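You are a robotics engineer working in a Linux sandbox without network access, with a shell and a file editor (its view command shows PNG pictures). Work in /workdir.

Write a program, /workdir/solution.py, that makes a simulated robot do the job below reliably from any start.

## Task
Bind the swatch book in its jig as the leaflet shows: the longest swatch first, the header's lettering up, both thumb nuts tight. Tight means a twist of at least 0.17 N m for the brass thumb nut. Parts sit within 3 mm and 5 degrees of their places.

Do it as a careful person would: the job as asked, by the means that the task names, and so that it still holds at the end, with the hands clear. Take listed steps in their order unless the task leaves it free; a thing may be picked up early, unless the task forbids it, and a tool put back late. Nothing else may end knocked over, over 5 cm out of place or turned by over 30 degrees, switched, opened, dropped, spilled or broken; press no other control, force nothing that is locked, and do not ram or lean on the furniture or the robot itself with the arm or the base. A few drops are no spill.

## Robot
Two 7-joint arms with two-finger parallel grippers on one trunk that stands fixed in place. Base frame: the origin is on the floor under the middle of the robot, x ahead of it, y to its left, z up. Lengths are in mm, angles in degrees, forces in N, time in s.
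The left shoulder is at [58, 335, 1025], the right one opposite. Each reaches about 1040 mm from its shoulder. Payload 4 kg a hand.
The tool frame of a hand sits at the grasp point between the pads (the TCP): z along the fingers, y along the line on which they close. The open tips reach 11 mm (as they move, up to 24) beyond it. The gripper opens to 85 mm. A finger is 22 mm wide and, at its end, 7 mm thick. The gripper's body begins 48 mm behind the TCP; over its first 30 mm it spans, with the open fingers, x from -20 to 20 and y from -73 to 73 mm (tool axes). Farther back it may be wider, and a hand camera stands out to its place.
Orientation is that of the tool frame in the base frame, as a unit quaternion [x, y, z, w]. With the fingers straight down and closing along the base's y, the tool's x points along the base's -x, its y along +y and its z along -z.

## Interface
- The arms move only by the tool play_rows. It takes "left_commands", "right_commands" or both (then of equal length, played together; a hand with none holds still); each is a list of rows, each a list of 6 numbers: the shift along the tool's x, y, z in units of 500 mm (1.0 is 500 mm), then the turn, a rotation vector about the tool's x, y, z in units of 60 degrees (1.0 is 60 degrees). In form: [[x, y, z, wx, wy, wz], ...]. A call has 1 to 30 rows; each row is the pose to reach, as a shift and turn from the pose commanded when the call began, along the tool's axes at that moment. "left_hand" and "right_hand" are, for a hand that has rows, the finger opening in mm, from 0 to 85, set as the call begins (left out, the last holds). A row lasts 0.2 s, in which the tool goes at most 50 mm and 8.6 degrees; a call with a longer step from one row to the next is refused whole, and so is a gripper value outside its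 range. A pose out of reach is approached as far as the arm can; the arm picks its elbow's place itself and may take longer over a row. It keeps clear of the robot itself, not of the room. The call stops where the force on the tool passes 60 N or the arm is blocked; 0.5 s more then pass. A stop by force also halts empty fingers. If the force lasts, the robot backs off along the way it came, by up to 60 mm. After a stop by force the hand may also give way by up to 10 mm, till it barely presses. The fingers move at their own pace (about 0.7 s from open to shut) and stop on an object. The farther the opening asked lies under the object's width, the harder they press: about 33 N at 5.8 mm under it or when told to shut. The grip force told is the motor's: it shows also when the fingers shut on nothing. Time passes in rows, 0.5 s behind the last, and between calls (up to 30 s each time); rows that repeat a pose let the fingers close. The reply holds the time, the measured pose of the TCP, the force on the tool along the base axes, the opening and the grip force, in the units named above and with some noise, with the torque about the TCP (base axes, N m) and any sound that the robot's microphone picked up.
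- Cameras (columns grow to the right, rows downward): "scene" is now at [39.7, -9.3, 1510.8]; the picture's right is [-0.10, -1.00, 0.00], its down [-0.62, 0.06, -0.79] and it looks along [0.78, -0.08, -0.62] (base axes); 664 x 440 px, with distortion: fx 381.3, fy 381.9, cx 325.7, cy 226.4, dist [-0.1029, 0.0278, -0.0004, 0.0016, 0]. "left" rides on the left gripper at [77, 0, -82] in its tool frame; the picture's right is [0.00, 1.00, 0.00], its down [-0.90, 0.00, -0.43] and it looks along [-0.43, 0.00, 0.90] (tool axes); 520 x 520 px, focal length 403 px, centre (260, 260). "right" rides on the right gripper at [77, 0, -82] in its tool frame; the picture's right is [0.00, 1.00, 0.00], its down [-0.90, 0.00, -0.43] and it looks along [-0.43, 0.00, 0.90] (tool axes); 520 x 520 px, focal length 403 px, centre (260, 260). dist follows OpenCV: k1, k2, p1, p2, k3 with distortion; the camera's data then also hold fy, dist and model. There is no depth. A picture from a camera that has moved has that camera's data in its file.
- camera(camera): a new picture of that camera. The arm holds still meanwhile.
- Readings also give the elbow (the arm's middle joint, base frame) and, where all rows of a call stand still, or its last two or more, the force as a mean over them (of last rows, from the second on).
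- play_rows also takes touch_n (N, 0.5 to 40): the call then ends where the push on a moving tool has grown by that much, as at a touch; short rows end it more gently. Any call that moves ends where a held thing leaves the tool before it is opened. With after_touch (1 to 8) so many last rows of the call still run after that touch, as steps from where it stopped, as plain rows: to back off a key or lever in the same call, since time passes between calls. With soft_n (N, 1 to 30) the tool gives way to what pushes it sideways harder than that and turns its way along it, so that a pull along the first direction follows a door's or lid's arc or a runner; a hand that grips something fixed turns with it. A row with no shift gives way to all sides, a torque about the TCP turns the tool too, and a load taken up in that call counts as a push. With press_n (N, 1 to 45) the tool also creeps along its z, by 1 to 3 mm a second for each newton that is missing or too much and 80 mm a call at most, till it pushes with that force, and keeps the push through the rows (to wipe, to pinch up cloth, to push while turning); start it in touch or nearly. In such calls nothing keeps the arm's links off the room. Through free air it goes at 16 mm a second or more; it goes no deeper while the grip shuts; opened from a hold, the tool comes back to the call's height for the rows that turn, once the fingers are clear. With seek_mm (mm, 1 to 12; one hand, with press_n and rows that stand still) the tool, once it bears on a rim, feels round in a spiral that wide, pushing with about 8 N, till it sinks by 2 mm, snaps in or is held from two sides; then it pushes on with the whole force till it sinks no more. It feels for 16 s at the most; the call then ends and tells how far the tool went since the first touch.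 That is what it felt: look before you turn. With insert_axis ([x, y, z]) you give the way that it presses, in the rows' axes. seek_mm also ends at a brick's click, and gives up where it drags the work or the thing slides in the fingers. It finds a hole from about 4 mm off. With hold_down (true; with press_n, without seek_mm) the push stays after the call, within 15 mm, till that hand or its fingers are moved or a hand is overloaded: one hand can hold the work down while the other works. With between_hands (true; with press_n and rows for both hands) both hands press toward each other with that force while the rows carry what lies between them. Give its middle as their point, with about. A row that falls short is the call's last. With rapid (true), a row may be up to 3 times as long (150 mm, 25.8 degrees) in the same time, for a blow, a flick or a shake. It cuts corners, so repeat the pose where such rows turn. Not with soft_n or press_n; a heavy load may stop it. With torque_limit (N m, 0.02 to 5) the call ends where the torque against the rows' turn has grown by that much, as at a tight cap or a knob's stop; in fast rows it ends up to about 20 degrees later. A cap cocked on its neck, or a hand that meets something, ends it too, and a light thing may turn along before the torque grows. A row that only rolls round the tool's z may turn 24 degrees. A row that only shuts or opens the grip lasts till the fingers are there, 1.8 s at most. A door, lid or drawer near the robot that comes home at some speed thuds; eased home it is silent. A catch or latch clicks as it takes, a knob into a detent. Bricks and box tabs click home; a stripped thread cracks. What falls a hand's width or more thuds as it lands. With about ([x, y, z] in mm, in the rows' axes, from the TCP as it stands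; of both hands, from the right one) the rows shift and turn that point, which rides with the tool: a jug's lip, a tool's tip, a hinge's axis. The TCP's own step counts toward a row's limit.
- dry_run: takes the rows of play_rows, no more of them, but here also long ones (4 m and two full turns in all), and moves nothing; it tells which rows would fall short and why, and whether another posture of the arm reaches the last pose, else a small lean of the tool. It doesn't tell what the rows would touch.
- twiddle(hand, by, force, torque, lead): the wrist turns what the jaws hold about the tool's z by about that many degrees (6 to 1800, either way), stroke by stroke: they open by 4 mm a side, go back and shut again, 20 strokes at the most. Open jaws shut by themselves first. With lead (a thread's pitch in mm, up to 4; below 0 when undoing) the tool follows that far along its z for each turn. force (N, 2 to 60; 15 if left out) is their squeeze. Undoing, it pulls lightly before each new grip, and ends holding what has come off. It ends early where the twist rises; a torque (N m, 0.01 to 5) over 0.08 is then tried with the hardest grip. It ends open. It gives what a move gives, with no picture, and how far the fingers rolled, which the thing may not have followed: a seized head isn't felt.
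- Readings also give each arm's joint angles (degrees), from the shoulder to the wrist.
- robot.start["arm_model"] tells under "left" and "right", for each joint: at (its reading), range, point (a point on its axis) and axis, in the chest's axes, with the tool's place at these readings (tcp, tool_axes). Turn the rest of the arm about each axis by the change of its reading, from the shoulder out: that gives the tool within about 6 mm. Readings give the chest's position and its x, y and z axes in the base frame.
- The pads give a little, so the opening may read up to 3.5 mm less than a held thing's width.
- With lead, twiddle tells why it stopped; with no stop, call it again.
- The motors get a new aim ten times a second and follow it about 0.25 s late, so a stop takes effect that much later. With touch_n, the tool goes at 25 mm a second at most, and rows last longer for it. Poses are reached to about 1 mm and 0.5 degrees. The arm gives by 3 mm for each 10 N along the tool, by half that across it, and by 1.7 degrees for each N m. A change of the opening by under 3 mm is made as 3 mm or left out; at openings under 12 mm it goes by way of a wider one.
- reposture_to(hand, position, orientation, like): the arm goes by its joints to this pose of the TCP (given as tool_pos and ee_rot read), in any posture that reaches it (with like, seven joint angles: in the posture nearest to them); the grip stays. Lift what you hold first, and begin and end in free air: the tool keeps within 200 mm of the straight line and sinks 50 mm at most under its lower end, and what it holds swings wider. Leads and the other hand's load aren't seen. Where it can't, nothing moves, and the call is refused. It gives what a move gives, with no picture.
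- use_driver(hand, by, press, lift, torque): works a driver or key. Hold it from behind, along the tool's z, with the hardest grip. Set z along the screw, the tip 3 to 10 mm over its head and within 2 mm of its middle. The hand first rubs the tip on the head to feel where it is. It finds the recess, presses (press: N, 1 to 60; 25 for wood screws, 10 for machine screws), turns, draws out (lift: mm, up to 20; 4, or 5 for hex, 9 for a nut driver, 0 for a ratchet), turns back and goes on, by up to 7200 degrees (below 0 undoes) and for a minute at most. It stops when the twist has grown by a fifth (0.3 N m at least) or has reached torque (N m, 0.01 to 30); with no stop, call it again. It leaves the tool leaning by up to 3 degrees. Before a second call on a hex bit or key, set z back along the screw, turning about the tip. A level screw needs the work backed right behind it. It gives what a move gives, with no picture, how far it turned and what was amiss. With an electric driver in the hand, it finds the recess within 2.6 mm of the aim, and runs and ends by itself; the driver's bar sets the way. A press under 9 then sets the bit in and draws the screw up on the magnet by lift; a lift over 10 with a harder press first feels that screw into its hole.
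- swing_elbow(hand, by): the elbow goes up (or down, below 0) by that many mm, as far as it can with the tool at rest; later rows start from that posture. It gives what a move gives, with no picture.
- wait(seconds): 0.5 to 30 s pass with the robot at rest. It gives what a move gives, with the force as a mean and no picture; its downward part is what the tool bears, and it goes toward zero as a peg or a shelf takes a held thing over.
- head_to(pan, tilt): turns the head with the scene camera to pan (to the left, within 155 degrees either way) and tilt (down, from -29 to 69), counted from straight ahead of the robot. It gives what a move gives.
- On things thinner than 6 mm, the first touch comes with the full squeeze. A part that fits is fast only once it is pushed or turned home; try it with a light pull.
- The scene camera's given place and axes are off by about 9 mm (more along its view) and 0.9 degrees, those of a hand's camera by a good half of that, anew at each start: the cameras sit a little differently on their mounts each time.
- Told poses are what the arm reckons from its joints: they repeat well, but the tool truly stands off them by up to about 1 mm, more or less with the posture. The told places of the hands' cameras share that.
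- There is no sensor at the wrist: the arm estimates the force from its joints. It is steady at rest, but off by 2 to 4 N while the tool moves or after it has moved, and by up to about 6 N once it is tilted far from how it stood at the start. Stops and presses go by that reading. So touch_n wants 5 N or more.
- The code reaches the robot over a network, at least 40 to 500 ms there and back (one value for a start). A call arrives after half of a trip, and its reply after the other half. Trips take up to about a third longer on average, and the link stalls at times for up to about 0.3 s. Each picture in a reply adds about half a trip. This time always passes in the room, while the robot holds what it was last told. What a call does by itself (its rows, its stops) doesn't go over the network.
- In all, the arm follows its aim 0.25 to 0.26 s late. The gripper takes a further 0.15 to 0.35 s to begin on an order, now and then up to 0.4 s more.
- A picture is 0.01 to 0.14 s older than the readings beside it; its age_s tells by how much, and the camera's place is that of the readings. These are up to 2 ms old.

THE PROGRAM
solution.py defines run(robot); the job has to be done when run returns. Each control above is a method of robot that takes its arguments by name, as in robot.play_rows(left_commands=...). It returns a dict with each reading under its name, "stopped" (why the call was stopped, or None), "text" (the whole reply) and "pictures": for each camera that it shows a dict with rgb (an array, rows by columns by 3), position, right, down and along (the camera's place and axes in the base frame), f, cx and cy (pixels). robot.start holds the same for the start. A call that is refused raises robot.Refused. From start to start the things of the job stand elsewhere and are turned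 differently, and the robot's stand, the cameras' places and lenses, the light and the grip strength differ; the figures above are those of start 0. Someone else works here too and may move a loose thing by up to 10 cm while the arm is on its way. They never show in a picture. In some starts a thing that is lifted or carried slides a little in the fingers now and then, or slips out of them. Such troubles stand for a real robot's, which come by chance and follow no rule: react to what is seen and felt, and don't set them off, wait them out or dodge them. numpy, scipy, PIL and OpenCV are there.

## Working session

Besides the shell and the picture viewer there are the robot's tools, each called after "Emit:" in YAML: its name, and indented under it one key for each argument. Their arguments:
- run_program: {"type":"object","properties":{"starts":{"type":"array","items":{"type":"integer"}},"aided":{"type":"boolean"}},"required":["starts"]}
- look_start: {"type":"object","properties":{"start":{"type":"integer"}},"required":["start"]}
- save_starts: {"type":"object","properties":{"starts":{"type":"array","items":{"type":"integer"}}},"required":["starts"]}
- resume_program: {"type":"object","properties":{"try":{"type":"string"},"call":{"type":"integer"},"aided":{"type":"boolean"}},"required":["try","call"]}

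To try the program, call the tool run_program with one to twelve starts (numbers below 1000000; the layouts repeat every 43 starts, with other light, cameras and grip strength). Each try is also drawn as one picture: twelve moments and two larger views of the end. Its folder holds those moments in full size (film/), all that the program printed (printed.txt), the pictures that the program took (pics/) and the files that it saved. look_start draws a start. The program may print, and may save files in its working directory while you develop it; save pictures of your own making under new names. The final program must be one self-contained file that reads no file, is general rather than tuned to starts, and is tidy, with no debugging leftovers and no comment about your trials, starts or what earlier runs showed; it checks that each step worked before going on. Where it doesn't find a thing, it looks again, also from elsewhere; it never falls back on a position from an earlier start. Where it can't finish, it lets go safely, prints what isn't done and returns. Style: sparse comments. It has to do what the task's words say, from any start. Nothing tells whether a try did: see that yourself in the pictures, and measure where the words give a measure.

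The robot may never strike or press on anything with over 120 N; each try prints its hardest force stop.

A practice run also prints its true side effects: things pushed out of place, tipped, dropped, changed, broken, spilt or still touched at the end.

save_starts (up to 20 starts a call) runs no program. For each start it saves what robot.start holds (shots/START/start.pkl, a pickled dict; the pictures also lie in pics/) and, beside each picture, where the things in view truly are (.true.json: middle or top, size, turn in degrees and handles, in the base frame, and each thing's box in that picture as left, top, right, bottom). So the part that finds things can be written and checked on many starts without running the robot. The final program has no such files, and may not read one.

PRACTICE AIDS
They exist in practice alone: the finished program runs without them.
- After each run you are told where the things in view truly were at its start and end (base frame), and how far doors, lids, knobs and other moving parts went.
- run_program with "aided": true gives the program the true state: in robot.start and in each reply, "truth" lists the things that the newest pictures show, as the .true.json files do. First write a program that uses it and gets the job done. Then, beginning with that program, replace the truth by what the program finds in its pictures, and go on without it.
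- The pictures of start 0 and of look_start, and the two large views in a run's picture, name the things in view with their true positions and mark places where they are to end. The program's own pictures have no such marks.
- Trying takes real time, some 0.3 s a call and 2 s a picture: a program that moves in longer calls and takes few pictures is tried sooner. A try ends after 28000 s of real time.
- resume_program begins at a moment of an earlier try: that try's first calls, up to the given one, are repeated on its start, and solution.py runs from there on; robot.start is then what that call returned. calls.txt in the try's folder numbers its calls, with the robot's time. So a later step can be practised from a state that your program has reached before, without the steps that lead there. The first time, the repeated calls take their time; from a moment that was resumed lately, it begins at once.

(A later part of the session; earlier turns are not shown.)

```bash
cd /workdir; cat src/a_geom.py src/e_job.py
```

```text
"""Binds the swatch book: four swatches by length, the header, then two thumb nuts. Units are mm and degrees."""
import contextlib
import copy
import functools
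import itertools

import cv2
import numpy as np
from scipy.spatial.transform import Rotation as Rot

UP = np.array([0.0, 0.0, 1.0])


class Trouble(Exception):
    pass


# ---------------------------------------------------------------- geometry

def frame(p=(0, 0, 0), R=np.eye(3)):
    T = np.eye(4)
    T[:3, :3], T[:3, 3] = R, p
    return T


def level(p, yaw=0.0):
    return frame(p, Rot.from_euler('z', yaw, degrees=True).as_matrix())


def nudge(d):
    return frame(d[:3], Rot.from_rotvec(d[3:], degrees=True).as_matrix())


def apply(T, P):
    return np.asarray(P, float) @ T[:3, :3].T + T[:3, 3]


def inv(T):
    return np.linalg.inv(T)


def unit(v):
    return v / np.maximum(np.linalg.norm(v, axis=-1, keepdims=True), 1e-9)


def bearing(v):
    return np.degrees(np.arctan2(v[1], v[0]))


def toward(yaw):
    return np.array([np.cos(np.radians(yaw)), np.sin(np.radians(yaw)), 0.0])


def wrap(a):
    return (a + 180) % 360 - 180


def tilt(T):
    return np.degrees(np.arccos(np.clip(T[2, 2], -1, 1)))


def levelled(T):
    return level(T[:3, 3], bearing(T[:3, 0]))


def raised(T, by):
    return frame(by * UP) @ T


def gap(a, b):
    return float(np.linalg.norm(np.subtract(a[:2], b[:2])))


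# ---------------------------------------------------------------- the job

PLATE_OPENING, SQUEEZE = 68, 7.0


class Job:
    def __init__(self, robot):
        self.robot = robot
        self.left, self.right = self.arms = [Arm(robot, 'left'), Arm(robot, 'right')]
        self.calibrated = set()
        self.board = self.book = self.origin = None
        self.views = []
        self.loose, self.risers, self.nuts = {}, None, []
        self.stack, self.capped, self.wrenches, self.lifted = [], [], {}, set()
        self.stale = True

    # ------------------------------------------------------------ looking

    def use(self, arm):
        """Parks the other arm."""
        other = self.left if arm is self.right else self.right
        if gap(other.state, other.park[:3, 3]) > 20:
            other.travel(other.park)
        return arm

    def park(self):
        for arm in self.arms:
            arm.travel(arm.park)

    def look(self, target, far, arm=None, **how):
        for arm in [arm] if arm else sorted(self.arms, key=lambda a: gap(a.shoulder, target)):
            T = arm.viewpoint(target, far, **how)
            if T is not None:
                self.use(arm).travel(T, 85)
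                if arm not in self.calibrated and arm.calibrate():
                    self.calibrated.add(arm)
                return [arm.picture()] if arm in self.calibrated else []
        return []

    def sight_board(self):
        self.park()
        shifts = grid(span(300, 12), span(480, 12), [0])
        for head in (None, (0, 45), (25, 45), (-25, 45)):
            if head:
                self.robot.head_to(pan=head[0], tilt=head[1])
            v = View(self.robot.camera(camera='scene')['pictures']['scene'])
            T, score = max((find_patch([v], BOARD, level([700, 0, z], 90), shifts, span(20, 10), 16)
                            for z in range(650, 900, 50)), key=lambda found: found[1])
            if score > 0.6:
                return T
        raise Trouble('the jig is not to be seen')

    def sweep(self, board, places):
        """Pictures from above of these places on the jig, one arm after the other."""
        targets = sorted(apply(board, [[*p, 0] for p in places]), key=lambda t: -round(t[1] / 80))
        return [v for t in targets for v in self.look(t, 310, heading=0)]

    def survey(self, wide=False):
        board = self.sight_board() if self.board is None else self.board
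        if self.board is None:
            for arm in self.arms:
                arm.floor = board[2, 3] + 150
        places = [(along, across) for along in (285, 95, -95, -285) for across in (0, 150)]
        if wide:
            places += [(along, across) for along in (380, 190, 0, -190, -380) for across in (-110, 75, 280)]
            places += [(along, across) for along in (470, -470) for across in (-20, 150)]
        self.views = views = self.sweep(board, places)
        if self.board is None:
            board = find_board(views, board)
            self.book = None if board is None else find_back(views, board)
            if self.book is None:
                raise Trouble('the jig with the back in it was not made out')
            for arm in self.arms:
                arm.floor = board[2, 3] + 100
            self.inspect_book(deep=3)
            self.origin = self.book
            self.board = board = raised(board, self.book[2, 3] - BACK.thick - board[2, 3])
        P = apply(board, grid(span(330, 10), span(140, 10), [0]))
        for arm in self.arms:
            seen = [v.colour(P)[v.sees(P)] for v in views if v.arm is arm]
            if seen:
                arm.ground = np.median(np.vstack(seen), 0)
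        self.loose = find_plates(views, board, [p for p in PLATES if p not in self.stack])
        if self.risers is None:
            self.risers = [bar for p, T in self.loose.items() for bar in p.risers(T)]
        self.nuts = []
        for v in views:
            for place in self.brass_in(v):
                if all(gap(place, T[:3, 3]) > 18 for T in self.nuts):
                    self.nuts.append(frame(place))
        self.stale = False
        note('survey', vec(board), vec(self.book), {p.length: vec(T) for p, T in self.loose.items()}, [T[:3, 3] for T in self.nuts])  #D

    def find_posts(self, views, within=4, deep=0):
        """Updates the book's pose, which has a little play in the jig."""
        def edges(eye):
            return post_edges(eye, self.height)

        T = snap(views, edges, self.book, grid(span(within, within / 8), span(within, within / 8), span(deep, 1)))
        T = fit(each(views, edges), T, [2, 2, deep + 0.01, 0.01, 0.01, 1], (5, 3, 2, 1.5))
        quality = min(support(views, lambda eye: post_edges(eye, self.height, [c]), T) for c in HOLES)
        note('posts', vec(inv(self.book) @ T), T[2, 3], quality, v=views[-1], draw=[(T, edges)])  #D
        if quality > 0.45:
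            self.book = T
        return quality > 0.45

    def inspect_book(self, deep=0):
        targets = apply(self.book, [[0, -30, 30], [0, 40, 30]])
        views = self.look(targets[0], 170)
        if views:
            views += self.look(targets[1], 170, views[0].arm)
        if not (views and any(self.find_posts(views, within, deep) for within in (4, 16))):
            raise Trouble('the posts were not made out')

    def brass_in(self, v):
        """Places of loose nuts in this view."""
        hulls = [hull for i in self.capped for z in (9, 16) for hull in nut_hulls(self.on_post(i, z))]
        hulls += [p.hull(T) for p, T in self.loose.items()]
        places = []
        for p in find_brass(v.without(hulls), v.arm.ground, self.board[2, 3] + 8):
            ray = (v.on_plane(v.project(p), self.board[2, 3] + z) for z in range(60, -4, -1))
            places.append(next((q for q in ray if q[2] < self.ground_under(q) + 10.5), p))
        return [p for p in places if np.all(abs(apply(inv(self.board), p)[:2]) < [520, 400])]

    def ground_under(self, p):
        boxes = [BOARD.box(self.board)] + self.layers()
        tops = [T[2, 3] + half[2] for T, half in boxes if np.all(abs(apply(inv(T), p))[:2] < half[:2] + 3)]
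        return max(tops, default=self.board[2, 3] - BOARD.thick)

    def find(self, present):
        """Looks over the bench, and again more widely, till present() holds."""
        if self.stale or not present():
            self.survey()
        if not present():
            self.survey(wide=True)
        if not present():
            raise Trouble('it is not to be seen')

    # ------------------------------------------------------------ room for the hand

    @property
    def height(self):
        return sum(p.thick for p in self.stack)

    def on_post(self, i, over_stack):
        return self.book @ frame(HOLES[i] + (self.height + over_stack) * UP)

    def layers(self):
        tops = np.cumsum([0] + [p.thick for p in self.stack])
        return [p.box(raised(self.book, z)) for p, z in zip([BACK] + self.stack, tops)]

    def obstacles(self, skip=None):
        boxes = self.layers() + self.risers
        boxes += [(BACK.box(self.book)[0] @ frame([x, y, 0]), np.array([*half, 4])) for x, y, half in STOPS]
        boxes += [(self.book @ frame(c + POST_HEIGHT / 2 * UP), np.array([3, 3, POST_HEIGHT / 2]), 3) for c in HOLES]
        boxes += [(self.on_post(i, 10), np.array([12.5, 12.5, 10]), 12.5) for i in self.capped]
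        boxes += [p.box(T) for p, T in self.loose.items() if p is not skip]
        boxes += [(T @ frame(-UP), np.array([14, 14, 9]), 14) for T in self.nuts if T is not skip]
        return boxes

    def room(self, tool, opening, size, boxes):
        """How near the hand comes to things as it shuts; below 0 if it meets the bench or the jig."""
        P = apply(tool, np.vstack([hand_points(opening), hand_points(size)]))
        P = P[P[:, 2] < self.board[2, 3] + 85]
        if not len(P):
            return 50.0
        sunk = raised(self.board, -0.8)
        if P[:, 2].min() < sunk[2, 3] - BOARD.thick or distance(P, *BOARD.box(sunk, 10)) < 0:
            return -1.0
        return min(distance(P, *box) for box in boxes)

    def free_spots(self, half):
        """Places on the bench before the jig that the pictures show to be bare so far round."""
        for wide in (False, True):
            if wide:
                self.survey(wide=True)
            spots = []
            for across, along in itertools.product((205, 235, 265), span(240, 40)):
                T = self.board @ frame([along, across + half[1], -BOARD.thick])
                P = apply(T, grid(span(half[0] + 20, 4), span(half[1] + 20, 4), [0]))
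                bare, seen = np.ones(len(P), bool), np.zeros(len(P), bool)
                for v in self.views:
                    d, shown = v.colour(P) - v.arm.ground, v.sees(P)
                    bare &= ~shown | (d[:, 0] - d[:, 2] < -0.3)
                    seen |= shown
                if seen.mean() > 0.95 and bare.mean() > 0.998:
                    spots.append(T)
            if spots:
                return spots
        raise Trouble('there is no bare place to set it down')

    def first_feasible(self, plans, poses):
        for plan in sorted(plans, key=lambda plan: plan[0])[:40:3]:
            if self.use(plan[1]).could_visit(poses(plan)):
                return plan[1:]
        return None

    # ------------------------------------------------------------ taking and leaving

    def take(self, arm, tool, opening, size):
        arm.move(raised(tool, 16), 20.0, opening=opening)
        arm.move(tool, 3.0, touch_n=9)
        if arm.tool[2, 3] - tool[2, 3] > 3:
            raise Trouble('the fingers met something')
        arm.set_fingers(size - SQUEEZE)
        if not size - 3.5 < arm.read('width') < size + 3:
            raise Trouble('the fingers did not get it')
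        arm.held, arm.taken_at = size, tool
        arm.move(raised(arm.aim, 12), 4.0)
        arm.move(raised(arm.aim, max(arm.floor - 15 - arm.state[2], 10)), 20.0)

    def let_go(self, arm, opening, lift=60):
        arm.held = None
        arm.set_fingers(opening)
        arm.move(raised(arm.aim, 12), 6.0)
        arm.play(arm.path([arm.state, arm.state + [0, 0, lift - 12, 0, 0, 0]], 28.0))

    def set_down(self, arm, tool, opening):
        arm.travel(raised(tool, 30))
        arm.move(tool, 3.0, touch_n=7)
        self.let_go(arm, opening)

    def recover(self):
        """Puts back whatever is in the fingers and lifts the hands clear."""
        self.stale = True
        for arm in self.arms:
            arm.rest()
            arm.resync()
            if arm.holds():
                arm.move(raised(arm.aim, max(arm.floor - arm.state[2], 1)), 6.0)
                arm.travel(raised(arm.taken_at, 120))
                arm.move(raised(arm.taken_at, 1), 4.0, touch_n=7)
            if arm.held or arm.state[2] < arm.floor - 5:
                self.let_go(arm, min(85, arm.read('width') + 12), max(arm.floor - arm.state[2], 20))
```

```bash
cd /workdir; cat src/d_arm.py src/d_wrench.py src/h_run.py
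```

```text
# ---------------------------------------------------------------- the arms

UPPER_ARM, FOREARM, WRIST, REACH = 420.0, 314.0, 309.5, 728.0
LEAST_BEND = 12.0


def attitude(heading, pitch=0.0, roll=0.0):
    """The camera's side faces the heading; with a pitch above 0 the fingers point that way too."""
    return Rot.from_euler('ZXY', [heading, 180 + roll, pitch], degrees=True).as_matrix()


def angles(R, near):
    heading, roll, pitch = Rot.from_matrix(R * [1, -1, -1]).as_euler('ZXY', degrees=True)
    return np.array([near + wrap(heading - near), -pitch, roll])


def pinch(point, heading, pitch, width, depth, back=0.0):
    """The tool's pose with this point between the pads, their lowest corners so much deeper, drawn back so far."""
    lean = np.radians(abs(pitch))
    inset = depth / (np.sin(lean) + np.cos(lean))
    R = attitude(heading, pitch)
    across = (inset - 11) * np.clip(pitch / 10, -1, 1)
    deep = (depth - (11 - abs(across)) * np.sin(lean)) / np.cos(lean)
    return frame(point - back * np.sign(pitch) * toward(heading) - R @ [across, 0, tip_reach(width) - deep], R)


@functools.lru_cache(maxsize=None)
def hand_points(width):
    z, y = tip_reach(width), width / 2
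    half = np.vstack([grid(span(11, 5.5), (y, y + 7), z - np.array([0, 5, 10, 18, 28, 38])),
                      grid((-8, 8), (y + 13,), (z - 12, z - 25)), grid((-14, 14), (y + 22,), (z - 38,)),
                      grid((-20, 20), (50, 73), (-35, -48, -78)), grid((-20, 0, 20), (0, 12, 25), (-48,)),
                      grid((-45, 45), (0, 30), (-90, -140, -200)), grid((60, 97), (0, 25), (-65, -100))])
    return np.vstack([half, half * [1, -1, 1]])


def distance(P, T, half, corner=0.0):
    """From points to a box with rounded upright corners."""
    q = abs((P - T[:3, 3]) @ T[:3, :3]) - half
    side = q[:, :2] + corner
    d = np.stack([np.linalg.norm(np.maximum(side, 0), axis=1) + np.minimum(side.max(1), 0) - corner, q[:, 2]], 1)
    return np.min(np.linalg.norm(np.maximum(d, 0), axis=1) + np.minimum(d.max(1), 0))


class Arm:
    def __init__(self, robot, side):
        self.robot, self.side, self.last = robot, side, robot.start
        self.sign = 1 if side == 'left' else -1
        self.shoulder = np.array(robot.start['chest position']) + [60, 330 * self.sign, 0]
        self.park = frame([500, 600 * self.sign, 1030], attitude(30 * self.sign))
        self.eye = inv(self.tool) @ View(robot.start['pictures'][side]).cam
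        self.held = self.taken_at = None
        self.floor = 900.0
        self.ground = None
        self.resync(self.azimuth(self.tool[:3, 3]) - self.sign * self.read('joint angles')[6])

    def read(self, name):
        return self.last[f'{self.side}_{name}']

    @property
    def tool(self):
        return frame(self.read('tool_pos'), Rot.from_quat(self.read('ee_rot')).as_matrix())

    @property
    def aim(self):
        return frame(self.state[:3], attitude(*self.state[3:]))

    def azimuth(self, p):
        return bearing(p - self.shoulder)

    def state_of(self, T):
        return np.r_[T[:3, 3], angles(T[:3, :3], self.azimuth(T[:3, 3]))]

    def resync(self, heading=None):
        """Takes the measured pose for the commanded one, with the hand wound about as far as the heading says."""
        T = self.tool
        self.state = np.r_[T[:3, 3], angles(T[:3, :3], self.state[3] if heading is None else heading)]

    def stretch(self, T):
        return np.linalg.norm(apply(T, -WRIST * UP) - self.shoulder)

    def bend(self, T):
        """How far the hand is bent down from the forearm, with the elbow up. Near 0 the wrist may turn over."""
        wrist, far = apply(T, -WRIST * UP) - self.shoulder, np.clip(self.stretch(T), 200, REACH)
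        slope = np.arccos((FOREARM ** 2 + far ** 2 - UPPER_ARM ** 2) / (2 * FOREARM * far)) - np.arcsin(unit(wrist)[2])
        return -np.degrees(np.arcsin(T[:3, 2] @ (np.sin(slope) * toward(bearing(wrist)) + np.cos(slope) * UP)))

    def strain(self, T):
        return max(self.stretch(T) - 700, 0) / 45 + max(LEAST_BEND - self.bend(T), 0) / 8

    def overreach(self, wrist):
        """How much too far from the shoulder the wrist is on the level; below 0, how much too near."""
        rise = wrist[2] - self.shoulder[2]
        near = max(110 + np.sqrt(max(FOREARM ** 2 - (406 - rise) ** 2, 0)), 280)
        out = gap(wrist, self.shoulder)
        return out - min(max(out, near), np.sqrt(max(REACH ** 2 - rise ** 2, 0)))

    def reaches(self, T, lift=60.0):
        wrist = T[:3, 3] - WRIST * T[:3, 2]
        wound = wrap(bearing(T[:3, 0] - T[:3, 2] * T[2, 0] / min(T[2, 2], -0.1)) - self.azimuth(wrist))
        return abs(wound) < 150 and wrist[0] > 230 and not any(self.overreach(wrist + z * UP) for z in (0, lift))

    def line(self, a, b, step=45.0, turn=8.0):
        n = max(1, int(np.ceil(max(np.linalg.norm(b[:3] - a[:3]) / step, np.linalg.norm(b[3:] - a[3:]) / turn))))
        return [a + (b - a) * k / n for k in range(1, n + 1)]

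    def within_reach(self, state):
        wrist = state[:3] - WRIST * attitude(*state[3:])[:, 2]
        over = self.overreach(wrist)
        return state - np.r_[toward(self.azimuth(wrist)) * (over - np.clip(over, -2, 2)), 0, 0, 0]

    def rows(self, states):
        back = inv(self.aim)
        steps = [back @ frame(s[:3], attitude(*s[3:])) for s in states]
        return {f'{self.side}_commands': [[*T[:3, 3] / 500, *Rot.from_matrix(T[:3, :3]).as_rotvec(degrees=True) / 60]
                                          for T in steps]}

    def play(self, states, opening=None, free=True, **options):
        """Plays the rows; True if they ran to their end. Only a touch that was asked for may end them early."""
        if opening is not None:
            options[f'{self.side}_hand'] = float(opening)
        for i in range(0, len(states), 30):
            part = states[i:i + 30]
            self.last = self.robot.play_rows(**self.rows(part), **options)
            stopped = self.last['stopped'] or ('out of reach' in self.last['text'] and 'a pose was out of reach')
            if stopped:
                note('stop', self.side, [l for l in self.last['text'].split('\n') if 'stop' in l or 'reach' in l])  #D
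                self.resync()
            else:
                self.state = part[-1]
                if free:
                    self.state = (self.state + np.r_[self.tool[:3, 3], angles(self.tool[:3, :3], self.state[3])]) / 2
            if self.held and not self.holds():
                raise Trouble('it slipped out of the fingers')
            if stopped and 'touch_n' not in options:
                raise Trouble(stopped)
            if stopped:
                return False
        return True

    def holds(self):
        if self.held and self.read('width') < self.held - 4.5:
            self.held = None
        return self.held is not None

    def move(self, T, step=45.0, turn=8.0, **options):
        return self.play(self.line(self.state, self.state_of(T), step, turn), **options)

    def kept_bent(self, state):
        while abs(state[4]) > 2 and self.bend(frame(state[:3], attitude(*state[3:]))) < LEAST_BEND:
            state = state + [0, 0, 6, 0, -2 * np.sign(state[4]), 0]
        return state

    def route(self, a, b):
        """Up to the safe height, across, and down."""
        start, end = (s + np.r_[0, 0, max(self.floor - s[2], 0), 0, 0, 0] for s in (a, b))
        return [a, start, *(self.kept_bent(s) for s in [start] + self.line(start, end, 200.0, 30.0)), end, b]

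    def untangle(self):
        """Takes a wrist that has turned over back to its usual side: through straight, then half round the forearm."""
        note('untangle', self.side, self.read('joint angles'), self.bend(self.tool))  #D
        here, high = self.state, self.state + [0, 0, max(self.floor + 100 - self.state[2], 1), 0, 0, 0]
        self.play(self.path([here, high]))
        wrist, fingers = apply(self.aim, -WRIST * UP), self.aim[:3, 2]
        forearm = unit(wrist - self.read('elbow'))
        hinge = unit(np.cross(forearm, fingers))
        inward = np.cross(forearm, hinge) * np.sign(hinge @ (self.shoulder - wrist))
        straight = Rot.from_rotvec(-hinge * np.arccos(forearm @ fingers)).as_matrix() @ self.aim[:3, :3]
        stops = [self.state]
        for a in np.radians(range(0, 181, 15)):
            R = Rot.from_rotvec(20 * (np.sin(a) * inward - np.cos(a) * hinge), degrees=True).as_matrix() @ straight
            stops.append(np.r_[wrist + WRIST * R[:, 2], angles(R, stops[-1][3])])
        self.play(self.path(stops + [high, here], 25.0))
        note('untangled', self.read('joint angles'), vec(inv(self.aim) @ self.tool))  #D

    def turn_shoulder(self):
        """A shoulder that faces backward is near its stop; the same pose can be had with it facing forward."""
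        joints = self.read('joint angles')
        like = [wrap(joints[0] + 180), -joints[1], wrap(joints[2] + 180), *joints[3:]]
        note('shoulder', self.side, joints)  #D
        with contextlib.suppress(self.robot.Refused):
            self.last = self.robot.reposture_to(hand=self.side, position=self.read('tool_pos'),
                                                orientation=self.read('ee_rot'), like=like)
            self.resync()

    def keep_posture(self):
        joints = self.read('joint angles')
        if joints[1] < 0 and abs(joints[0]) > 90 and self.state[2] > self.floor + 60 and not self.held:
            self.turn_shoulder()
        if self.bend(self.tool) > LEAST_BEND - 3:
            if self.read('joint angles')[5] < 0 and self.state[2] > self.floor - 20:
                self.untangle()
            self.raise_elbow()

    def raise_elbow(self):
        """The elbow drifts round the line from shoulder to wrist; this swings it back to the top."""
        axis = unit(apply(self.tool, -WRIST * UP) - self.shoulder)
        out, up = (v - axis * (v @ axis) for v in (self.read('elbow') - self.shoulder, UP))
        rise = (unit(up) * np.linalg.norm(out) - out)[2]
        if unit(out) @ unit(up) < 0.9 and rise > 8:
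            note('swing', self.side, np.degrees(np.arccos(unit(out) @ unit(up))), rise, self.read('joint angles'))  #D
            self.last = self.robot.swing_elbow(hand=self.side, by=float(rise))
            note('swung', self.read('elbow'), self.read('joint angles'), vec(inv(self.aim) @ self.tool), self.last['text'].split('\n')[-1])  #D
            self.resync()

    def path(self, stops, step=45.0):
        """Rows through these states, bent so as to stay in reach."""
        bent = [self.within_reach(s) for a, b in zip(stops, stops[1:]) if np.linalg.norm(b - a) > 0.01
                for s in self.line(a, b, 0.85 * step, 7.5) + [b]] or stops[-1:]
        return [s for a, b in zip(stops[:1] + bent, bent) for s in self.line(a, b, step)]

    def travel(self, T, opening=None):
        self.keep_posture()
        stops = self.route(self.state, self.state_of(T))
        legs = [stops[:3], stops[2:]] if stops[2][2] > stops[1][2] else [stops]
        for states in map(self.path, legs):
            for part in np.array_split(states, len(states) // 16 + 1):
                self.play(self.line(self.state, part[0]) + list(part[1:]), opening)
                self.keep_posture()

    def could_visit(self, poses):
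        states = [self.state]
        for T in poses:
            states += self.route(states[-1], self.state_of(T))[1:]
        dense = [self.within_reach(s) for a, b in zip(states, states[1:]) if np.linalg.norm(b - a) > 0.01
                 for s in self.line(a, b, 300.0, 45.0)]
        try:
            reply = self.robot.dry_run(**self.rows(dense[:30]))
        except self.robot.Refused:
            return True
        note('dry', reply['text'][:400])  #D
        return 'short by' not in reply['text']

    def place_exactly(self, T):
        self.move(T, 15.0, 4.0)
        for _ in range(4):
            self.rest()
            if gap(self.tool[:3, 3], T[:3, 3]) < 0.25:
                break
            self.move(T)

    def rest(self, seconds=0.5):
        self.last = self.robot.wait(seconds=seconds)

    def set_fingers(self, opening):
        self.play([self.state], opening, free=False)

    def picture(self):
        v = View(self.robot.camera(camera=self.side)['pictures'][self.side])
        v.cam, v.arm = self.tool @ self.eye, self
        return v.without([apply(self.tool, hull) for hull in finger_hulls(self.read('width'))])

    def calibrate(self):
        """Finds the camera's place on the hand from the look of the fingers."""
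        shots = []
        for opening in (25, 85):
            self.set_fingers(opening)
            self.rest()
            shots.append((View(self.robot.camera(camera=self.side)['pictures'][self.side]), self.read('width')))
        eye = find_camera(shots, self.eye)
        if eye is not None:
            self.eye = eye
        return eye is not None

    def viewpoint(self, target, far, heading=None, pitch=25):
        """A pose in reach from which the camera looks at the target, or None."""
        straight = self.azimuth(target)
        heading = straight if heading is None else heading
        ray = unit(self.eye[:3, :3] @ [0, -0.08, 1])
        choices = itertools.product(range(-15, 61, 5), (0, 0.25, 0.5, 0.75, 1))
        for lean, share in sorted(choices, key=lambda c: abs(c[0] - pitch) + 30 * c[1]):
            R = attitude(heading + share * wrap(straight - heading), lean)
            back = max(far, (self.floor + (R @ self.eye[:3, 3])[2] - target[2]) / -(R @ ray)[2])
            T = frame(target - R @ (ray * back + self.eye[:3, 3]), R)
            if self.reaches(T, 0) and self.bend(T) > LEAST_BEND:
                return T
        return None


# ---------------------------------------------------------------- turning a nut

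NUT_SIZE, NUT_OPENING, NUT_FORCE = 25, 38, 40.0
THREAD_TURNS, TIGHT, FADING_SHARE = 6, 0.17, 0.43


class Wrench:
    """An arm at a nut on its post. It keeps the nut in the middle of the pads; at their edge it would squeeze out."""

    def __init__(self, arm, seat, pitch, half):
        self.arm, self.seat, self.pitch, self.half = arm, seat.copy(), pitch, half
        self.mid = arm.azimuth(seat)
        self.to_go, self.squeeze, self.slow_turns, self.twists = 360 * THREAD_TURNS, 12.0, 0, []

    @property
    def centre(self):
        return self.seat + self.to_go / 360 * UP

    def pose(self, turn, lift=0.0):
        return pinch(self.centre + lift * UP, self.mid + turn, self.pitch, NUT_SIZE, 7, 5)

    def in_reach(self):
        poses = [self.pose(turn, -THREAD_TURNS) for turn in (-self.half, 0, self.half)]
        return all(self.arm.reaches(T, 35) and self.arm.bend(T) > LEAST_BEND for T in poses)

    def arc(self, end, step):
        start = self.arm.state[3] - self.mid
        turns = np.linspace(start, end, int(abs(end - start) / step) + 2)[1:]
        return [self.arm.state_of(self.pose(turn)) for turn in turns]

    def descend(self):
        self.arm.move(self.pose(0, 30), opening=NUT_OPENING)
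        self.arm.move(self.pose(0), 6.0)

    def rise(self):
        self.arm.play(self.arc(0, 8))
        self.arm.move(self.pose(0, 30), 10.0, opening=60)

    def take_hold(self, turn):
        self.arm.play(self.arc(turn, 16), rapid=True)
        self.arm.set_fingers(NUT_SIZE - self.squeeze)
        if abs(self.arm.read('width') - NUT_SIZE) > 3:
            raise Trouble('the fingers missed the nut')
        self.squeeze *= NUT_FORCE / max(self.arm.read('finger_force'), NUT_FORCE)

    def stroke(self):
        sweep = min(2 * self.half, self.to_go or 360)
        self.take_hold(self.half)
        self.to_go = max(self.to_go - sweep, 0)
        self.arm.play(self.arc(self.half - sweep, 8), free=False)
        self.arm.set_fingers(NUT_OPENING)

    def resists(self):
        """Feels the twist in small steps. The torque reading is far off, but the twist in it fades at rest."""
        self.take_hold(30)
        self.arm.play(self.arc(15, 2), free=False)
        fades = []
        for state in self.arc(-30, 3.1):
            self.arm.play([state], free=False)
            moment = self.arm.read('moment')[2]
            self.arm.rest(2.5)
            fades.append(moment - self.arm.read('moment')[2])
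        twist = np.mean(fades) / FADING_SHARE
        note('twist', self.squeeze, self.arm.read('width'), twist, self.arm.read('finger_force'))  #D
        self.arm.set_fingers(NUT_OPENING)
        if twist > TIGHT / 2:
            self.twists.append(twist)
        return twist > TIGHT / 2

    def turn_home(self):
        while self.to_go:
            self.stroke()
        for _ in range(14):
            if self.resists():
                return
            self.stroke()
        raise Trouble('the nut turns freely')

    def tighten(self):
        """The nut creeps tighter while the pads slip slowly on it; a weak grip needs longer."""
        while self.slow_turns < np.clip((2.5 * TIGHT - np.mean(self.twists)) / 0.06, 2, 5):
            self.take_hold(30)
            self.slow_turns += 1
            self.arm.play(self.arc(-30, 0.51), free=False)
            self.arm.set_fingers(NUT_OPENING)

    def slide(self, seen, place):
        """Draws the book by its nut from where that is seen toward this place."""
        self.seat[:2] = seen[:2]
        self.descend()
        self.take_hold(0)
        start = self.arm.state
        self.arm.move(frame([*(place - seen)[:2], 0]) @ self.arm.aim, 0.5, free=False, touch_n=9)
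        self.seat[:2] += (self.arm.state - start)[:2]
        self.arm.set_fingers(NUT_OPENING)
        self.rise()
    # ------------------------------------------------------------ all steps

    def manage(self, step, tries=9):
        """Gives None once the step is done, else the last trouble."""
        for _ in range(tries):
            try:
                return step()
            except (Trouble, self.robot.Refused) as error:
                trouble = error
                note('TROUBLE', error)  #D
            self.calm()
        return trouble

    def calm(self):
        for _ in range(3):
            try:
                return self.recover()
            except (Trouble, self.robot.Refused):
                continue


def run(robot):
    job = Job(robot)
    steps = [(f'lay the {plate.name}', functools.partial(job.lay, plate)) for plate in PLATES]
    steps += [(f'tighten nut {i + 1}', functools.partial(job.tighten, i)) for i in range(len(HOLES))]
    for k, (_, step) in enumerate(steps):
        trouble = job.manage(step)
        if trouble:
            print('Not done:', ', '.join(name for name, _ in steps[k:]), f'({trouble}).')
            break
    else:
        twists = [np.mean(wrench.twists) for wrench in job.wrenches.values()]
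        print('The swatch book is bound; the nuts hold against about {:.2f} and {:.2f} N m.'.format(*twists))
        if min(twists) < TIGHT:
            print(f'The fingers slip too soon to confirm {TIGHT} N m by feel.')
    job.manage(job.park, 2)
```

```bash
cd /workdir; cat dev/build.sh dev/lib.py dev/show.py dev/x_again.py dev/t24.py dev/rep.sh; ls dev runs | head -300 | tr '\n' ' '
```

```text
#!/bin/bash
cd /workdir
if [ "$1" = final ]; then cat src/*.py | grep -v '#D$' > solution.py; else cat src/*.py dev/hook.py $1 > solution.py; fi
python -m py_compile solution.py && wc -l solution.py
import glob,sys
exec(compile(''.join(open(_f).read() for _f in sorted(glob.glob('/workdir/src/*.py'))),'src','exec'))
def note(*a,**k):
    if "-v" in sys.argv: print("  ",*a)
from data import load,STARTS
from PIL import Image
def draw(v,items,k=2,box=None):
    im=cv2.resize((255*(v.rgb/255)**.7).astype(np.uint8),None,fx=k,fy=k,interpolation=cv2.INTER_CUBIC)
    for T,edges,col in items:
        E=edges(apply(inv(T),v.cam[:3,3])) if callable(edges) else edges
        for u in v.project(apply(T,E[:,:3])):
            cv2.circle(im,tuple(int(round(a)) for a in ((u+.5)*k-.5)*16),12,col,-1,cv2.LINE_AA,4)
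    if box is not None:
        c,h=box; c=np.clip(np.round(c).astype(int),h,520-h); im=im[(c[1]-h)*k:(c[1]+h)*k,(c[0]-h)*k:(c[0]+h)*k]
    return im
def sheet(ims,cols,out='/tmp/m.png'):
    h=max(i.shape[0] for i in ims); w=max(i.shape[1] for i in ims)
    W=np.zeros((h*((len(ims)+cols-1)//cols),w*cols,3),np.uint8)
    for j,i in enumerate(ims): W[h*(j//cols):h*(j//cols)+i.shape[0],w*(j%cols):w*(j%cols)+i.shape[1]]=i
    Image.fromarray(W).save(out)
def toolpose(d):
    h=d['hand']; return frame(d['last'][h+'_tool_pos'],Rot.from_quat(d['last'][h+'_ee_rot']).as_matrix())
def ext(w): return 11 + np.sqrt(57.5**2 - (37-(85-w)/2)**2) - 44
def tr(d,name): return [t for t in d['truth'] if t['name'].startswith(name)]
np.set_printoptions(precision=2,suppress=True,linewidth=200)
import pickle,functools
@functools.cache
def seat(s,h):
    S=pickle.load(open(f'/workdir/shots/{s}/start.pkl','rb'))
    return inv(frame(S[h+'_tool_pos'],Rot.from_quat(S[h+'_ee_rot']).as_matrix()))@View(S['pictures'][h]).cam
def vec(M): return np.r_[M[:3,3],Rot.from_matrix(M[:3,:3]).as_rotvec(degrees=True)]
def shot(d,s,eyes):
    v=View(d['pic']); h=d['hand']; tool=toolpose(d); v.cam=tool@eyes[s,h]
    return v.without([apply(tool,H) for H in finger_hulls(d['last'][h+'_width'])])

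class _A: pass
def loadv(run,k):
    d=pickle.load(open(f'/workdir/runs/{run}/v{k}.pkl','rb')); c=d['cam']
    v=View(dict(rgb=d['rgb'],position=c[:3,3],right=c[:3,0],down=c[:3,1],along=c[:3,2],f=d['f'][0],cx=d['c'][0]+.5,cy=d['c'][1]+.5)); v.free=d['free']; v.d=d
    v.arm=_A(); v.arm.ground=d['ground']; v.arm.tool=d['tool']
    return v
from lib import *
# show.py cols zoom half run:k,k ...
cols,k,half=int(sys.argv[1]),int(sys.argv[2]),int(sys.argv[3]); ims=[]
for a in sys.argv[4:]:
    r,ks=a.split(':')
    for n in ks.split(','):
        v=loadv(r,n); items=[(T,E,(0,255,0)) for T,E in v.d['items']]
        c=np.mean(v.project(apply(items[0][0],items[0][1][:,:3])),0) if items else np.array([260,260])
        im=draw(v,items,k,(c,half) if half else None).copy(); cv2.putText(im,f"{r[4:]} {n} {v.d['tag']}",(4,16),0,.55,(255,255,255),1); ims.append(im)
sheet(ims,cols)
def _run(robot):
    st=dict(robot.start); st.update(robot.wait(seconds=0.5)); st['pictures']={s:robot.camera(camera=s)['pictures'][s] for s in ('left','right')}; robot.start=st
    job=Job(robot)
    for a in job.arms: a.floor=852
    job.park(); robot.head_to(pan=0,tilt=45); robot.camera(camera='scene')
    nuts=sorted((t['centre'] for t in robot.truth if 'brass' in t['name']),key=lambda c:-c[1]); note('nuts',nuts)
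    job.stack=list(PLATES); job.capped=[0,1]; job.book=level([*np.mean(nuts,0)[:2],760],90)
    for i in (0,1):
        w=job.wrench_for(i); w.to_go=0; arm=w.arm; c=w.seat
        def yaw():
            robot.camera(camera=arm.side); t=min([(gap(t['centre'],c),t['yaw'],t['centre']) for t in robot.truth if 'brass' in t['name']]); return t[1]
        job.use(arm).travel(w.pose(0,30),60); note('nut',i,yaw()); w.descend()
        for sign in (1,-1):
            w.take_hold(30*sign); o=[]; m0=arm.read('moment')[2]
            for end in range(24,-31,-6):
                arm.play(w.arc(end*sign,1.01),free=False); o.append((int(yaw()),arm.read('moment')[2]))
            arm.set_fingers(NUT_OPENING); note('turn',sign,m0,o,yaw(),arm.read('moment')[2])
        w.rise()
from lib import *
import re,os
rng=np.random.default_rng(0)
def old(v,plate,T): return refit_plate([v], plate, snap([v], plate.rough, T, grid(span(6, 1), span(6, 1), [0])))
def new(v,plate,T):
    shifts=grid(span(6, 1), span(6, 1), span(4,2))
    guess=snap([v], plate.edges, T, shifts)
    tries=[refit_plate([v], plate, guess), fit([(v, plate.edges)], guess, [2,2,3,0.02,0.02,2], (3,2,1.5))]
    return max(tries,key=lambda T: support([v],plate.edges,T))
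for f in sorted(glob.glob('/workdir/runs/0[2-3]*/out.txt')):
    run=f.split('/')[-2]
    for l in open(f):
        m=re.search(r' hover: header \[(.*?)\].*\[v(\d+)\]',l)
        if not m or not os.path.exists(f'/workdir/runs/{run}/v{m.group(2)}.pkl'): continue
        v=loadv(run,m.group(2)); now=v.d['items'][0][0]; d=np.array(m.group(1).split(),float)
        T=now@inv(nudge(d)); t=[t for t in v.d['truth'] if 'header' in t['name']][0]
        out=[]
        for fn in (old,new):
            for T0 in (T, T@nudge(np.r_[rng.normal(0,1.5,3),0,0,rng.normal(0,1)])):
                N=fn(v,HEADER,T0); out.append(f"{support([v],HEADER.edges,N):.2f} {(N[:3,3]-t['centre']-[0,0,4.5]).round(1)}")
        print(run,m.group(2),(T[:3,3]-t['centre']-[0,0,4.5]).round(1),' | '.join(out))
#!/bin/bash
cd /workdir
for d in runs/$1_start*; do r=${d#runs/}; python dev/t20.py $r; grep "TROUBLE\|SOUND\|Error\|untangle\|stand up" $d/out.txt | sed 's/np.float64//g; s/  */ /g' | cut -c1-110; done
dev: build.sh data.py e1.py e2.py e3.py e4.py e5.py e6.py eyes.pkl fake.py final_a.py hook.py lib.py mont.py motion0.py motion1.py mounts.pkl mounts2.pkl nl.sh reach.py rep.sh show.py sub.py sum.sh surveys.py t1.py t10.py t11.py t12.py t13.py t14.py t15.py t16.py t17.py t18.py t19.py t2.py t20.py t21.py t22.py t23.py t24.py t25.py t3.py t4.py t5.py t6.py t7.py t8.py t9.py x_again.py x_flip.py x_grip.py x_jump.py x_nut.py x_nuts.py x_sh.py x_slide.py x_stop.py x_strip.py x_twist.py  runs: 002_start4 003_start4 004_start4 005_start1 006_start8 007_start0 007_start1 007_start11 007_start12 007_start15 007_start16 007_start18 007_start19 007_start3 007_start5 007_start6 007_start7 008_start0 008_start10 008_start4 008_start8 009_start12 009_start13 009_start2 009_start6 009_start9 010_start0 010_start4 011_start0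 011_start1 011_start11 011_start12 011_start16 011_start18 011_start19 011_start2 011_start3 011_start5 011_start7 011_start8 012_start16 013_start1 013_start18 013_start19 013_start2 013_start3 013_start8 014_start2 015_start19 016_start18 016_start3 016_start45 016_start8 017_start45 018_start45 019_start1 019_start11 019_start12 019_start16 019_start18 019_start19 019_start2 019_start3 019_start45 019_start5 019_start7 019_start8 020_start18 021_start3 022_start3 023_start3 024_start3 025_start0 025_start12 025_start45 025_start8 026_start45 027_start45 028_start12 028_start2 028_start45 028_start8 029_start2 030_start2 031_start45 032_start18 033_start0 033_start2 033_start45 033_start8 034_start45 035_start45 036_start45 037_start8 038_start19 038_start45 038_start46 038_start50 039_start47 039_start48 039_start49 039_start52 039_start53 039_start54 041_start51 041_start53 042_start44 042_start51 042_start53 042_start56 042_start57 042_start58 042_start59 042_start60 043_start20 043_start21 043_start22 043_start23 043_start24 043_start25 043_start26 043_start27 043_start28 043_start29 043_start30 044_start22 045_start22 046_start29 047_start24 048_start31 048_start32 048_start33 048_start34 048_start35 048_start36 048_start37 048_start38 048_start39 048_start40 048_start41 048_start42 
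```

```bash
cd /workdir; cat dev/hook.py; grep -h " nut: " runs/0[34]*/out.txt | sed 's/np.float64//g; s/  */ /g' | cut -c1-150 | awk 'NR<=400' | head -150; ls runs/048_start40; head -c 1500 runs/048_start40/calls.txt
```

```text
# ---- development only
import pickle, time, traceback
np.set_printoptions(precision=2, suppress=True, linewidth=250)
_N = dict(k=0, robot=None, f=None, views=[])
def vec(M): return np.r_[M[:3,3],Rot.from_matrix(M[:3,:3]).as_rotvec(degrees=True)]
class Spy:
    def __init__(s, r): s.r = r; s.start = r.start; s.Refused = r.Refused; s.n = 0; s.t = 0; s.truth = None; s.log = []
    def __getattr__(s, name):
        def call(**k):
            s.n += 1
            rep = getattr(s.r, name)(**k); s.t = rep.get('time', s.t)
            if name == 'camera': s.truth = rep.get('truth')
            for l in rep['text'].split('\n'):
                if name not in ('dry_run',) and not l.startswith(('time:', 'left_', 'right_', 'chest ', 'head pan', 'stopped in', 'left joints', 'right joints', 'taken')) and l not in s.log:
                    s.log.append(l); note('SOUND', name, l[:200])
            for key in rep:
                if key not in s.start and 'joints allow' not in key and key not in s.log: s.log.append(key); note('SOUND key', key, str(rep[key])[:100])
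            return rep
        return call
def note(tag, *a, v=None, draw=None):
    R = _N['robot']
    if R is None: return
    txt = ' '.join(f'{x:.2f}' if isinstance(x, float) else str(x).replace('\n', '').replace('array', '') for x in a)
    if v is not None:
        _N['k'] += 1; txt += f" [v{_N['k']}]"
        items = [(T, e(v.eye(T))) for T, e in draw if T is not None]
        pickle.dump(dict(tag=tag, rgb=v.rgb.astype(np.uint8), cam=v.cam, free=v.free, f=v.f, c=v.c, items=items, truth=R.truth, tool=v.arm.tool, ground=v.arm.ground, width=v.arm.read('width')), open(f"v{_N['k']}.pkl", 'wb'))
    _N['f'].write(f'{R.n} t{R.t:.0f} {tag}: {txt}\n'); _N['f'].flush()
_run = run
def run(robot):
    _N['robot'] = Spy(robot); _N['f'] = open('out.txt', 'w')
    try: _run(_N['robot'])
    except Exception:
        _N['f'].write(traceback.format_exc()); _N['f'].flush(); print(traceback.format_exc()[-400:])
223 t349 nut: (([ 649.07, -122.69, 760.82]), (3.203131875246847)) 0.88 [v32]
419 t753 nut: (([ 603.63, -182.39, 760.68]), (2.0965543737015238)) 0.81 [v41]
219 t292 nut: (([536.03, 19.86, 761.53]), (2.5921945075446513)) 0.89 [v32]
404 t655 nut: (([ 548.8 , -153.45, 760.43]), (2.3437422115060995)) 0.88 [v41]
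209 t303 nut: (([535.58, 20.17, 760.98]), (2.3216324719006503)) 0.86 [v32]
490 t909 nut: (([ 549.28, -153.89, 761.54]), (2.39387188136417)) 0.77 [v41]
280 t405 nut: (([657.71, -37.61, 760.76]), (3.277594107559613)) 0.90 [v34]
319 t471 nut: (([776.12, 141.53, 788.03]), (24.018309558962653)) 0.00 [v36]
323 t478 nut: (([733.17, 162.04, 757.04]), (178.50642190806678)) 0.74 [v37]
343 t518 nut: (([521.19, 22.24, 751.81]), (90.57410128291416)) 0.60 [v39]
371 t577 nut: (([519.7 , 20.71, 749.53]), (2.3161055786079157)) 0.74 [v41]
608 t1072 nut: (([ 780.53, -313.9 , 760.97]), (3.6154305637064277)) 0.85 [v50]
231 t363 nut: (([ 657.44, -365.09, 761.4 ]), (2.5098862917324785)) 0.87 [v32]
438 t863 nut: (([ 607.03, -385.27, 753.97]), (87.71181874836469)) 0.60 [v41]
459 t902 nut: (([420.95, -29.25, 749.56]), (2.2867870290070744)) 0.69 [v43]
208 t302 nut: (([535.39, 20.14, 762.23]), (2.673785805159724)) 0.72 [v32]
449 t860 nut: (([ 549.31, -153.94, 761.2 ]), (2.372037210149587)) 0.77 [v42]
217 t315 nut: (([617.01, -56.1 , 760.81]), (3.3287391792668215)) 0.90 [v32]
443 t792 nut: (([487.64, -27.06, 751.48]), (30.12994972383516)) 0.73 [v42]
213 t299 nut: (([ 538.77, -187.76, 752.43]), (48.39239934971928)) 0.75 [v32]
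240 t352 nut: (([469.71, -9.74, 747.85]), (0.21127726338960595)) 0.74 [v34]
280 t424 nut: (([469.85, -8. , 748.68]), (2.684997159686583)) 0.73 [v36]
507 t914 nut: (([ 694.74, -467.33, 759.9 ]), (3.8426072439985983)) 0.88 [v46]
236 t353 nut: (([557.24, -76.17, 760.66]), (2.2955889829441296)) 0.78 [v33]
460 t866 nut: (([ 567.81, -205.92, 760.28]), (1.804720562826418)) 0.70 [v43]
255 t346 nut: (([639.68, 117.72, 760.72]), (2.835246174362338)) 0.87 [v33]
502 t853 nut: (([ 653.32, -383.25, 760.97]), (3.2040397480804597)) 0.86 [v43]
216 t364 nut: (([ 522.59, -188.93, 761.57]), (4.896122756206199)) 0.84 [v32]
432 t912 nut: (([ 545.69, -235.55, 761.78]), (1.6301787261971945)) 0.70 [v42]
240 t369 nut: (([501.12, -25.98, 761.38]), (0.7006096277866398)) 0.82 [v33]
462 t887 nut: (([ 595.8 , -207.64, 761.03]), (1.3260243281289827)) 0.88 [v42]
225 t314 nut: (([557.52, -29.18, 761.33]), (3.9520870031822986)) 0.77 [v32]
209 t285 nut: (([515.75, 40.57, 760.5 ]), (2.004324246639872)) 0.89 [v32]
428 t758 nut: (([488.05, -73.19, 752.06]), (28.77235726146783)) 0.80 [v42]
207 t362 nut: (([535.14, 121.37, 759.72]), (0.3582334885899416)) 0.92 [v32]
248 t447 nut: (([680.74, 44.35, 775.12]), (91.19813213233392)) 0.01 [v34]
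252 t456 nut: (([529.72, 198.64, 758.91]), (0.8793579324221391)) 0.92 [v35]
476 t990 nut: (([ 744.16, -333.34, 761.32]), (3.141796994650269)) 0.91 [v45]
235 t372 nut: (([658.55, -39.06, 759.35]), (3.268257102352837)) 0.90 [v33]
451 t840 nut: (([ 780.8 , -314.9 , 760.06]), (2.2603071069545693)) 0.85 [v43]
218 t314 nut: (([557.61, -29.15, 761.12]), (4.098820291938506)) 0.74 [v32]
447 t821 nut: (([ 670.01, -119.1 , 761.61]), (3.8958976095646216)) 0.88 [v42]
250 t340 nut: (([ 584.75, -184.25, 760.2 ]), (0.7127016360649902)) 0.88 [v33]
470 t801 nut: (([ 518.14, -331.94, 759.87]), (6.8214796976799885)) 0.79 [v43]
511 t864 nut: (([ 522.75, -329.41, 760.93]), (2.389156036068403)) 0.84 [v45]
552 t930 nut: (([660.37, -58.91, 801.02]), (93.65306436655828)) 0.07 [v47]
556 t936 nut: (([700.76, -45.34, 805.48]), (92.50075560152422)) 0.05 [v48]
560 t944 nut: (([ 522.58, -328.1 , 760.64]), (3.283490671441537)) 0.85 [v49]
209 t370 nut: (([ 538.92, -137.12, 760.24]), (0.6898569304266546)) 0.87 [v32]
431 t926 nut: (([ 508.92, -207.21, 760.7 ]), (1.4551476254395126)) 0.82 [v42]
227 t375 nut: (([588.48, 43.27, 763.84]), (2.860492747495102)) 0.69 [v36]
449 t927 nut: (([560.99, -68.84, 760.92]), (1.0597612793101263)) 0.84 [v45]
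205 t360 nut: (([ 486.66, -184.44, 752.71]), (26.723045089669654)) 0.73 [v32]
236 t426 nut: (([420.54, -11.59, 748.58]), (0.7877099803740324)) 0.76 [v34]
440 t927 nut: (([ 711. , -484.17, 750.67]), (22.55045688151224)) 0.79 [v44]
223 t366 nut: (([ 615.73, -104.65, 760.73]), (3.4945869412144543)) 0.88 [v32]
440 t869 nut: (([ 533.41, -138.85, 762.82]), (3.634383359614)) 0.71 [v42]
267 t394 nut: (([607.21, -59.58, 761.1 ]), (4.3010352392212505)) 0.86 [v33]
304 t452 nut: (([ 644.9 , -117.68, 759.33]), (4.450972764414457)) 0.87 [v35]
341 t512 nut: (([701.96, -0.76, 760.19]), (5.441418094834311)) 0.88 [v37]
380 t573 nut: (([699.5 , -3.97, 762.2 ]), (17.9731547373931)) 0.85 [v39]
628 t1121 nut: (([ 587.58, -159.5 , 750.33]), (30.86836787172406)) 0.78 [v49]
199 t274 nut: (([ 556.67, -161.58, 761.17]), (5.206181827531699)) 0.70 [v32]
415 t731 nut: (([ 564.89, -223.5 , 761.2 ]), (2.1189405583058054)) 0.81 [v42]
198 t357 nut: (([574.98, 179.67, 760.49]), (1.3597209965278163)) 0.86 [v32]
416 t889 nut: (([ 529.86, -167.86, 753.35]), (86.1086028397357)) 0.54 [v42]
444 t956 nut: (([467.01, -19.78, 748.75]), (0.814277121239279)) 0.69 [v44]
222 t324 nut: (([528.2 , -15.6 , 760.48]), (1.0185083300859845)) 0.91 [v32]
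438 t787 nut: (([ 510.79, -125.69, 760.38]), (1.837276145778386)) 0.87 [v42]
480 t857 nut: (([659.53, 95.42, 800.6 ]), (95.52440194437578)) 0.12 [v44]
485 t865 nut: (([700.09, 104.28, 786.9 ]), (92.8142953830341)) 0.16 [v45]
489 t873 nut: False 0.00 [v46]
493 t881 nut: (([686.77, 297.11, 768.78]), (91.73916740275891)) 0.11 [v47]
497 t888 nut: (([608.5 , 295.51, 777.66]), (86.74713235187787)) 0.02 [v48]
503 t901 nut: (([ 510.5 , -125.86, 761.34]), (2.1986480777344557)) 0.82 [v49]
213 t285 nut: (([613.22, -53.49, 760.74]), (4.587232380930205)) 0.78 [v32]
251 t344 nut: (([ 660.05, -225.27, 761.45]), (4.081940286239608)) 0.79 [v34]
462 t789 nut: (([571.84, 19.64, 761.79]), (3.323312811065988)) 0.86 [v44]
219 t326 nut: (([488.91, 118.27, 752.79]), (53.07577443783048)) 0.65 [v32]
442 t803 nut: (([ 744.71, -273.95, 760.4 ]), (3.613012035673829)) 0.88 [v42]
478 t860 nut: (([ 756.69, -211.98, 760.78]), (3.1647833530658227)) 0.87 [v44]
249 t386 nut: (([511.43, 28.85, 761.07]), (3.4131399932048767)) 0.77 [v33]
481 t944 nut: (([501.49, -61.62, 761.16]), (1.3938317396913196)) 0.83 [v43]
213 t312 nut: (([ 518.18, -276.22, 761.7 ]), (0.44931858088348525)) 0.83 [v32]
421 t800 nut: (([ 489.67, -335.38, 752.47]), (51.11317036494889)) 0.59 [v41]
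447 t853 nut: (([420.2 , -20.43, 749.6 ]), (4.997637795315813)) 0.72 [v43]
486 t923 nut: (([ 662.33, -103.77, 811.79]), (95.7051422458075)) 0.12 [v45]
494 t940 nut: (([435.09, 49.48, 749.8 ]), (3.6773431547379127)) 0.64 [v46]
210 t270 nut: (([561.24, -17.16, 761.26]), (2.8344968752874786)) 0.70 [v32]
429 t703 nut: (([ 628.18, -462.09, 760.58]), (1.5467558116625213)) 0.85 [v42]
462 t751 nut: (([ 584.18, -377.7 , 760.97]), (1.2204574642207773)) 0.86 [v44]
231 t326 nut: (([ 647.84, -287.8 , 761. ]), (1.0006132665872385)) 0.88 [v32]
477 t880 nut: (([ 674.66, -361.84, 761.51]), (3.2823050685048383)) 0.87 [v42]
194 t307 nut: (([615.23, 50.66, 761.34]), (4.690568346519383)) 0.88 [v32]
423 t811 nut: (([588.31, -77.1 , 751.01]), (34.77068903495098)) 0.79 [v42]
10 t1462 nut: 0 -170.00
65 t1520 nut: 1 49.00
10 t1243 nut: 0 -117.00
65 t1298 nut: 1 -61.00
calls.txt
film
film.png
pics
printed.txt
solution.py
1 3.1 s play_rows
2 6.4 s play_rows
3 9.4 s play_rows
4 12.3 s swing_elbow
5 15.9 s play_rows
6 19.2 s play_rows
7 22.6 s play_rows
8 22.9 s camera
9 28.1 s play_rows
10 30.7 s play_rows
11 32.6 s play_rows
12 33.9 s wait
13 34.2 s camera
14 36.1 s play_rows
15 37.3 s wait
16 37.6 s camera
17 38.3 s camera
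18 40.2 s play_rows
19 40.5 s camera
20 43.2 s play_rows
21 45.8 s play_rows
22 48.4 s play_rows
23 51.0 s play_rows
24 52.8 s play_rows
25 54.1 s wait
26 54.4 s camera
27 56.3 s play_rows
28 57.5 s wait
29 57.8 s camera
30 58.5 s camera
31 60.7 s play_rows
32 60.9 s camera
33 63.9 s play_rows
34 64.1 s camera
35 66.0 s play_rows
36 66.2 s camera
37 68.9 s play_rows
38 69.2 s camera
39 71.1 s play_rows
40 71.3 s camera
41 76.3 s play_rows
42 76.5 s camera
43 78.0 s play_rows
44 78.3 s camera
45 82.8 s dry_run
46 85.9 s play_rows
47 87.9 s swing_elbow
48 88.1 s camera
49 89.8 s play_rows
50 91.8 s play_rows
51 93.6 s play_rows
52 95.0 s play_rows
53 96.4 s play_rows
54 99.2 s play_rows
55 101.6 s swing_elbow
56 104.2 s play_rows
57 106.0 s swing_elbow
58 107.3 s wait
59 107.5 s camera
60 109.4 s play_rows
61 110.7 s wait
62 111.0 s camera
63 112.1 s play_rows
64 113.3 s wait
65 114.3 s play_rows
66 115.6 s wait
67 116.5 s play_rows
68 117.8 s wait
69 118.8 s play_rows
70 120.1 s wait
71 121.1 s play_rows
72 123.5 s play_rows
73 124.7 s wait
74 125.0 s camera
75 127.5 s play_rows
76 129.0 s play_rows
77 130.2 s play_rows
78 131.8 s play_rows
79 133.1 s wait
80 133.3 s camera
```

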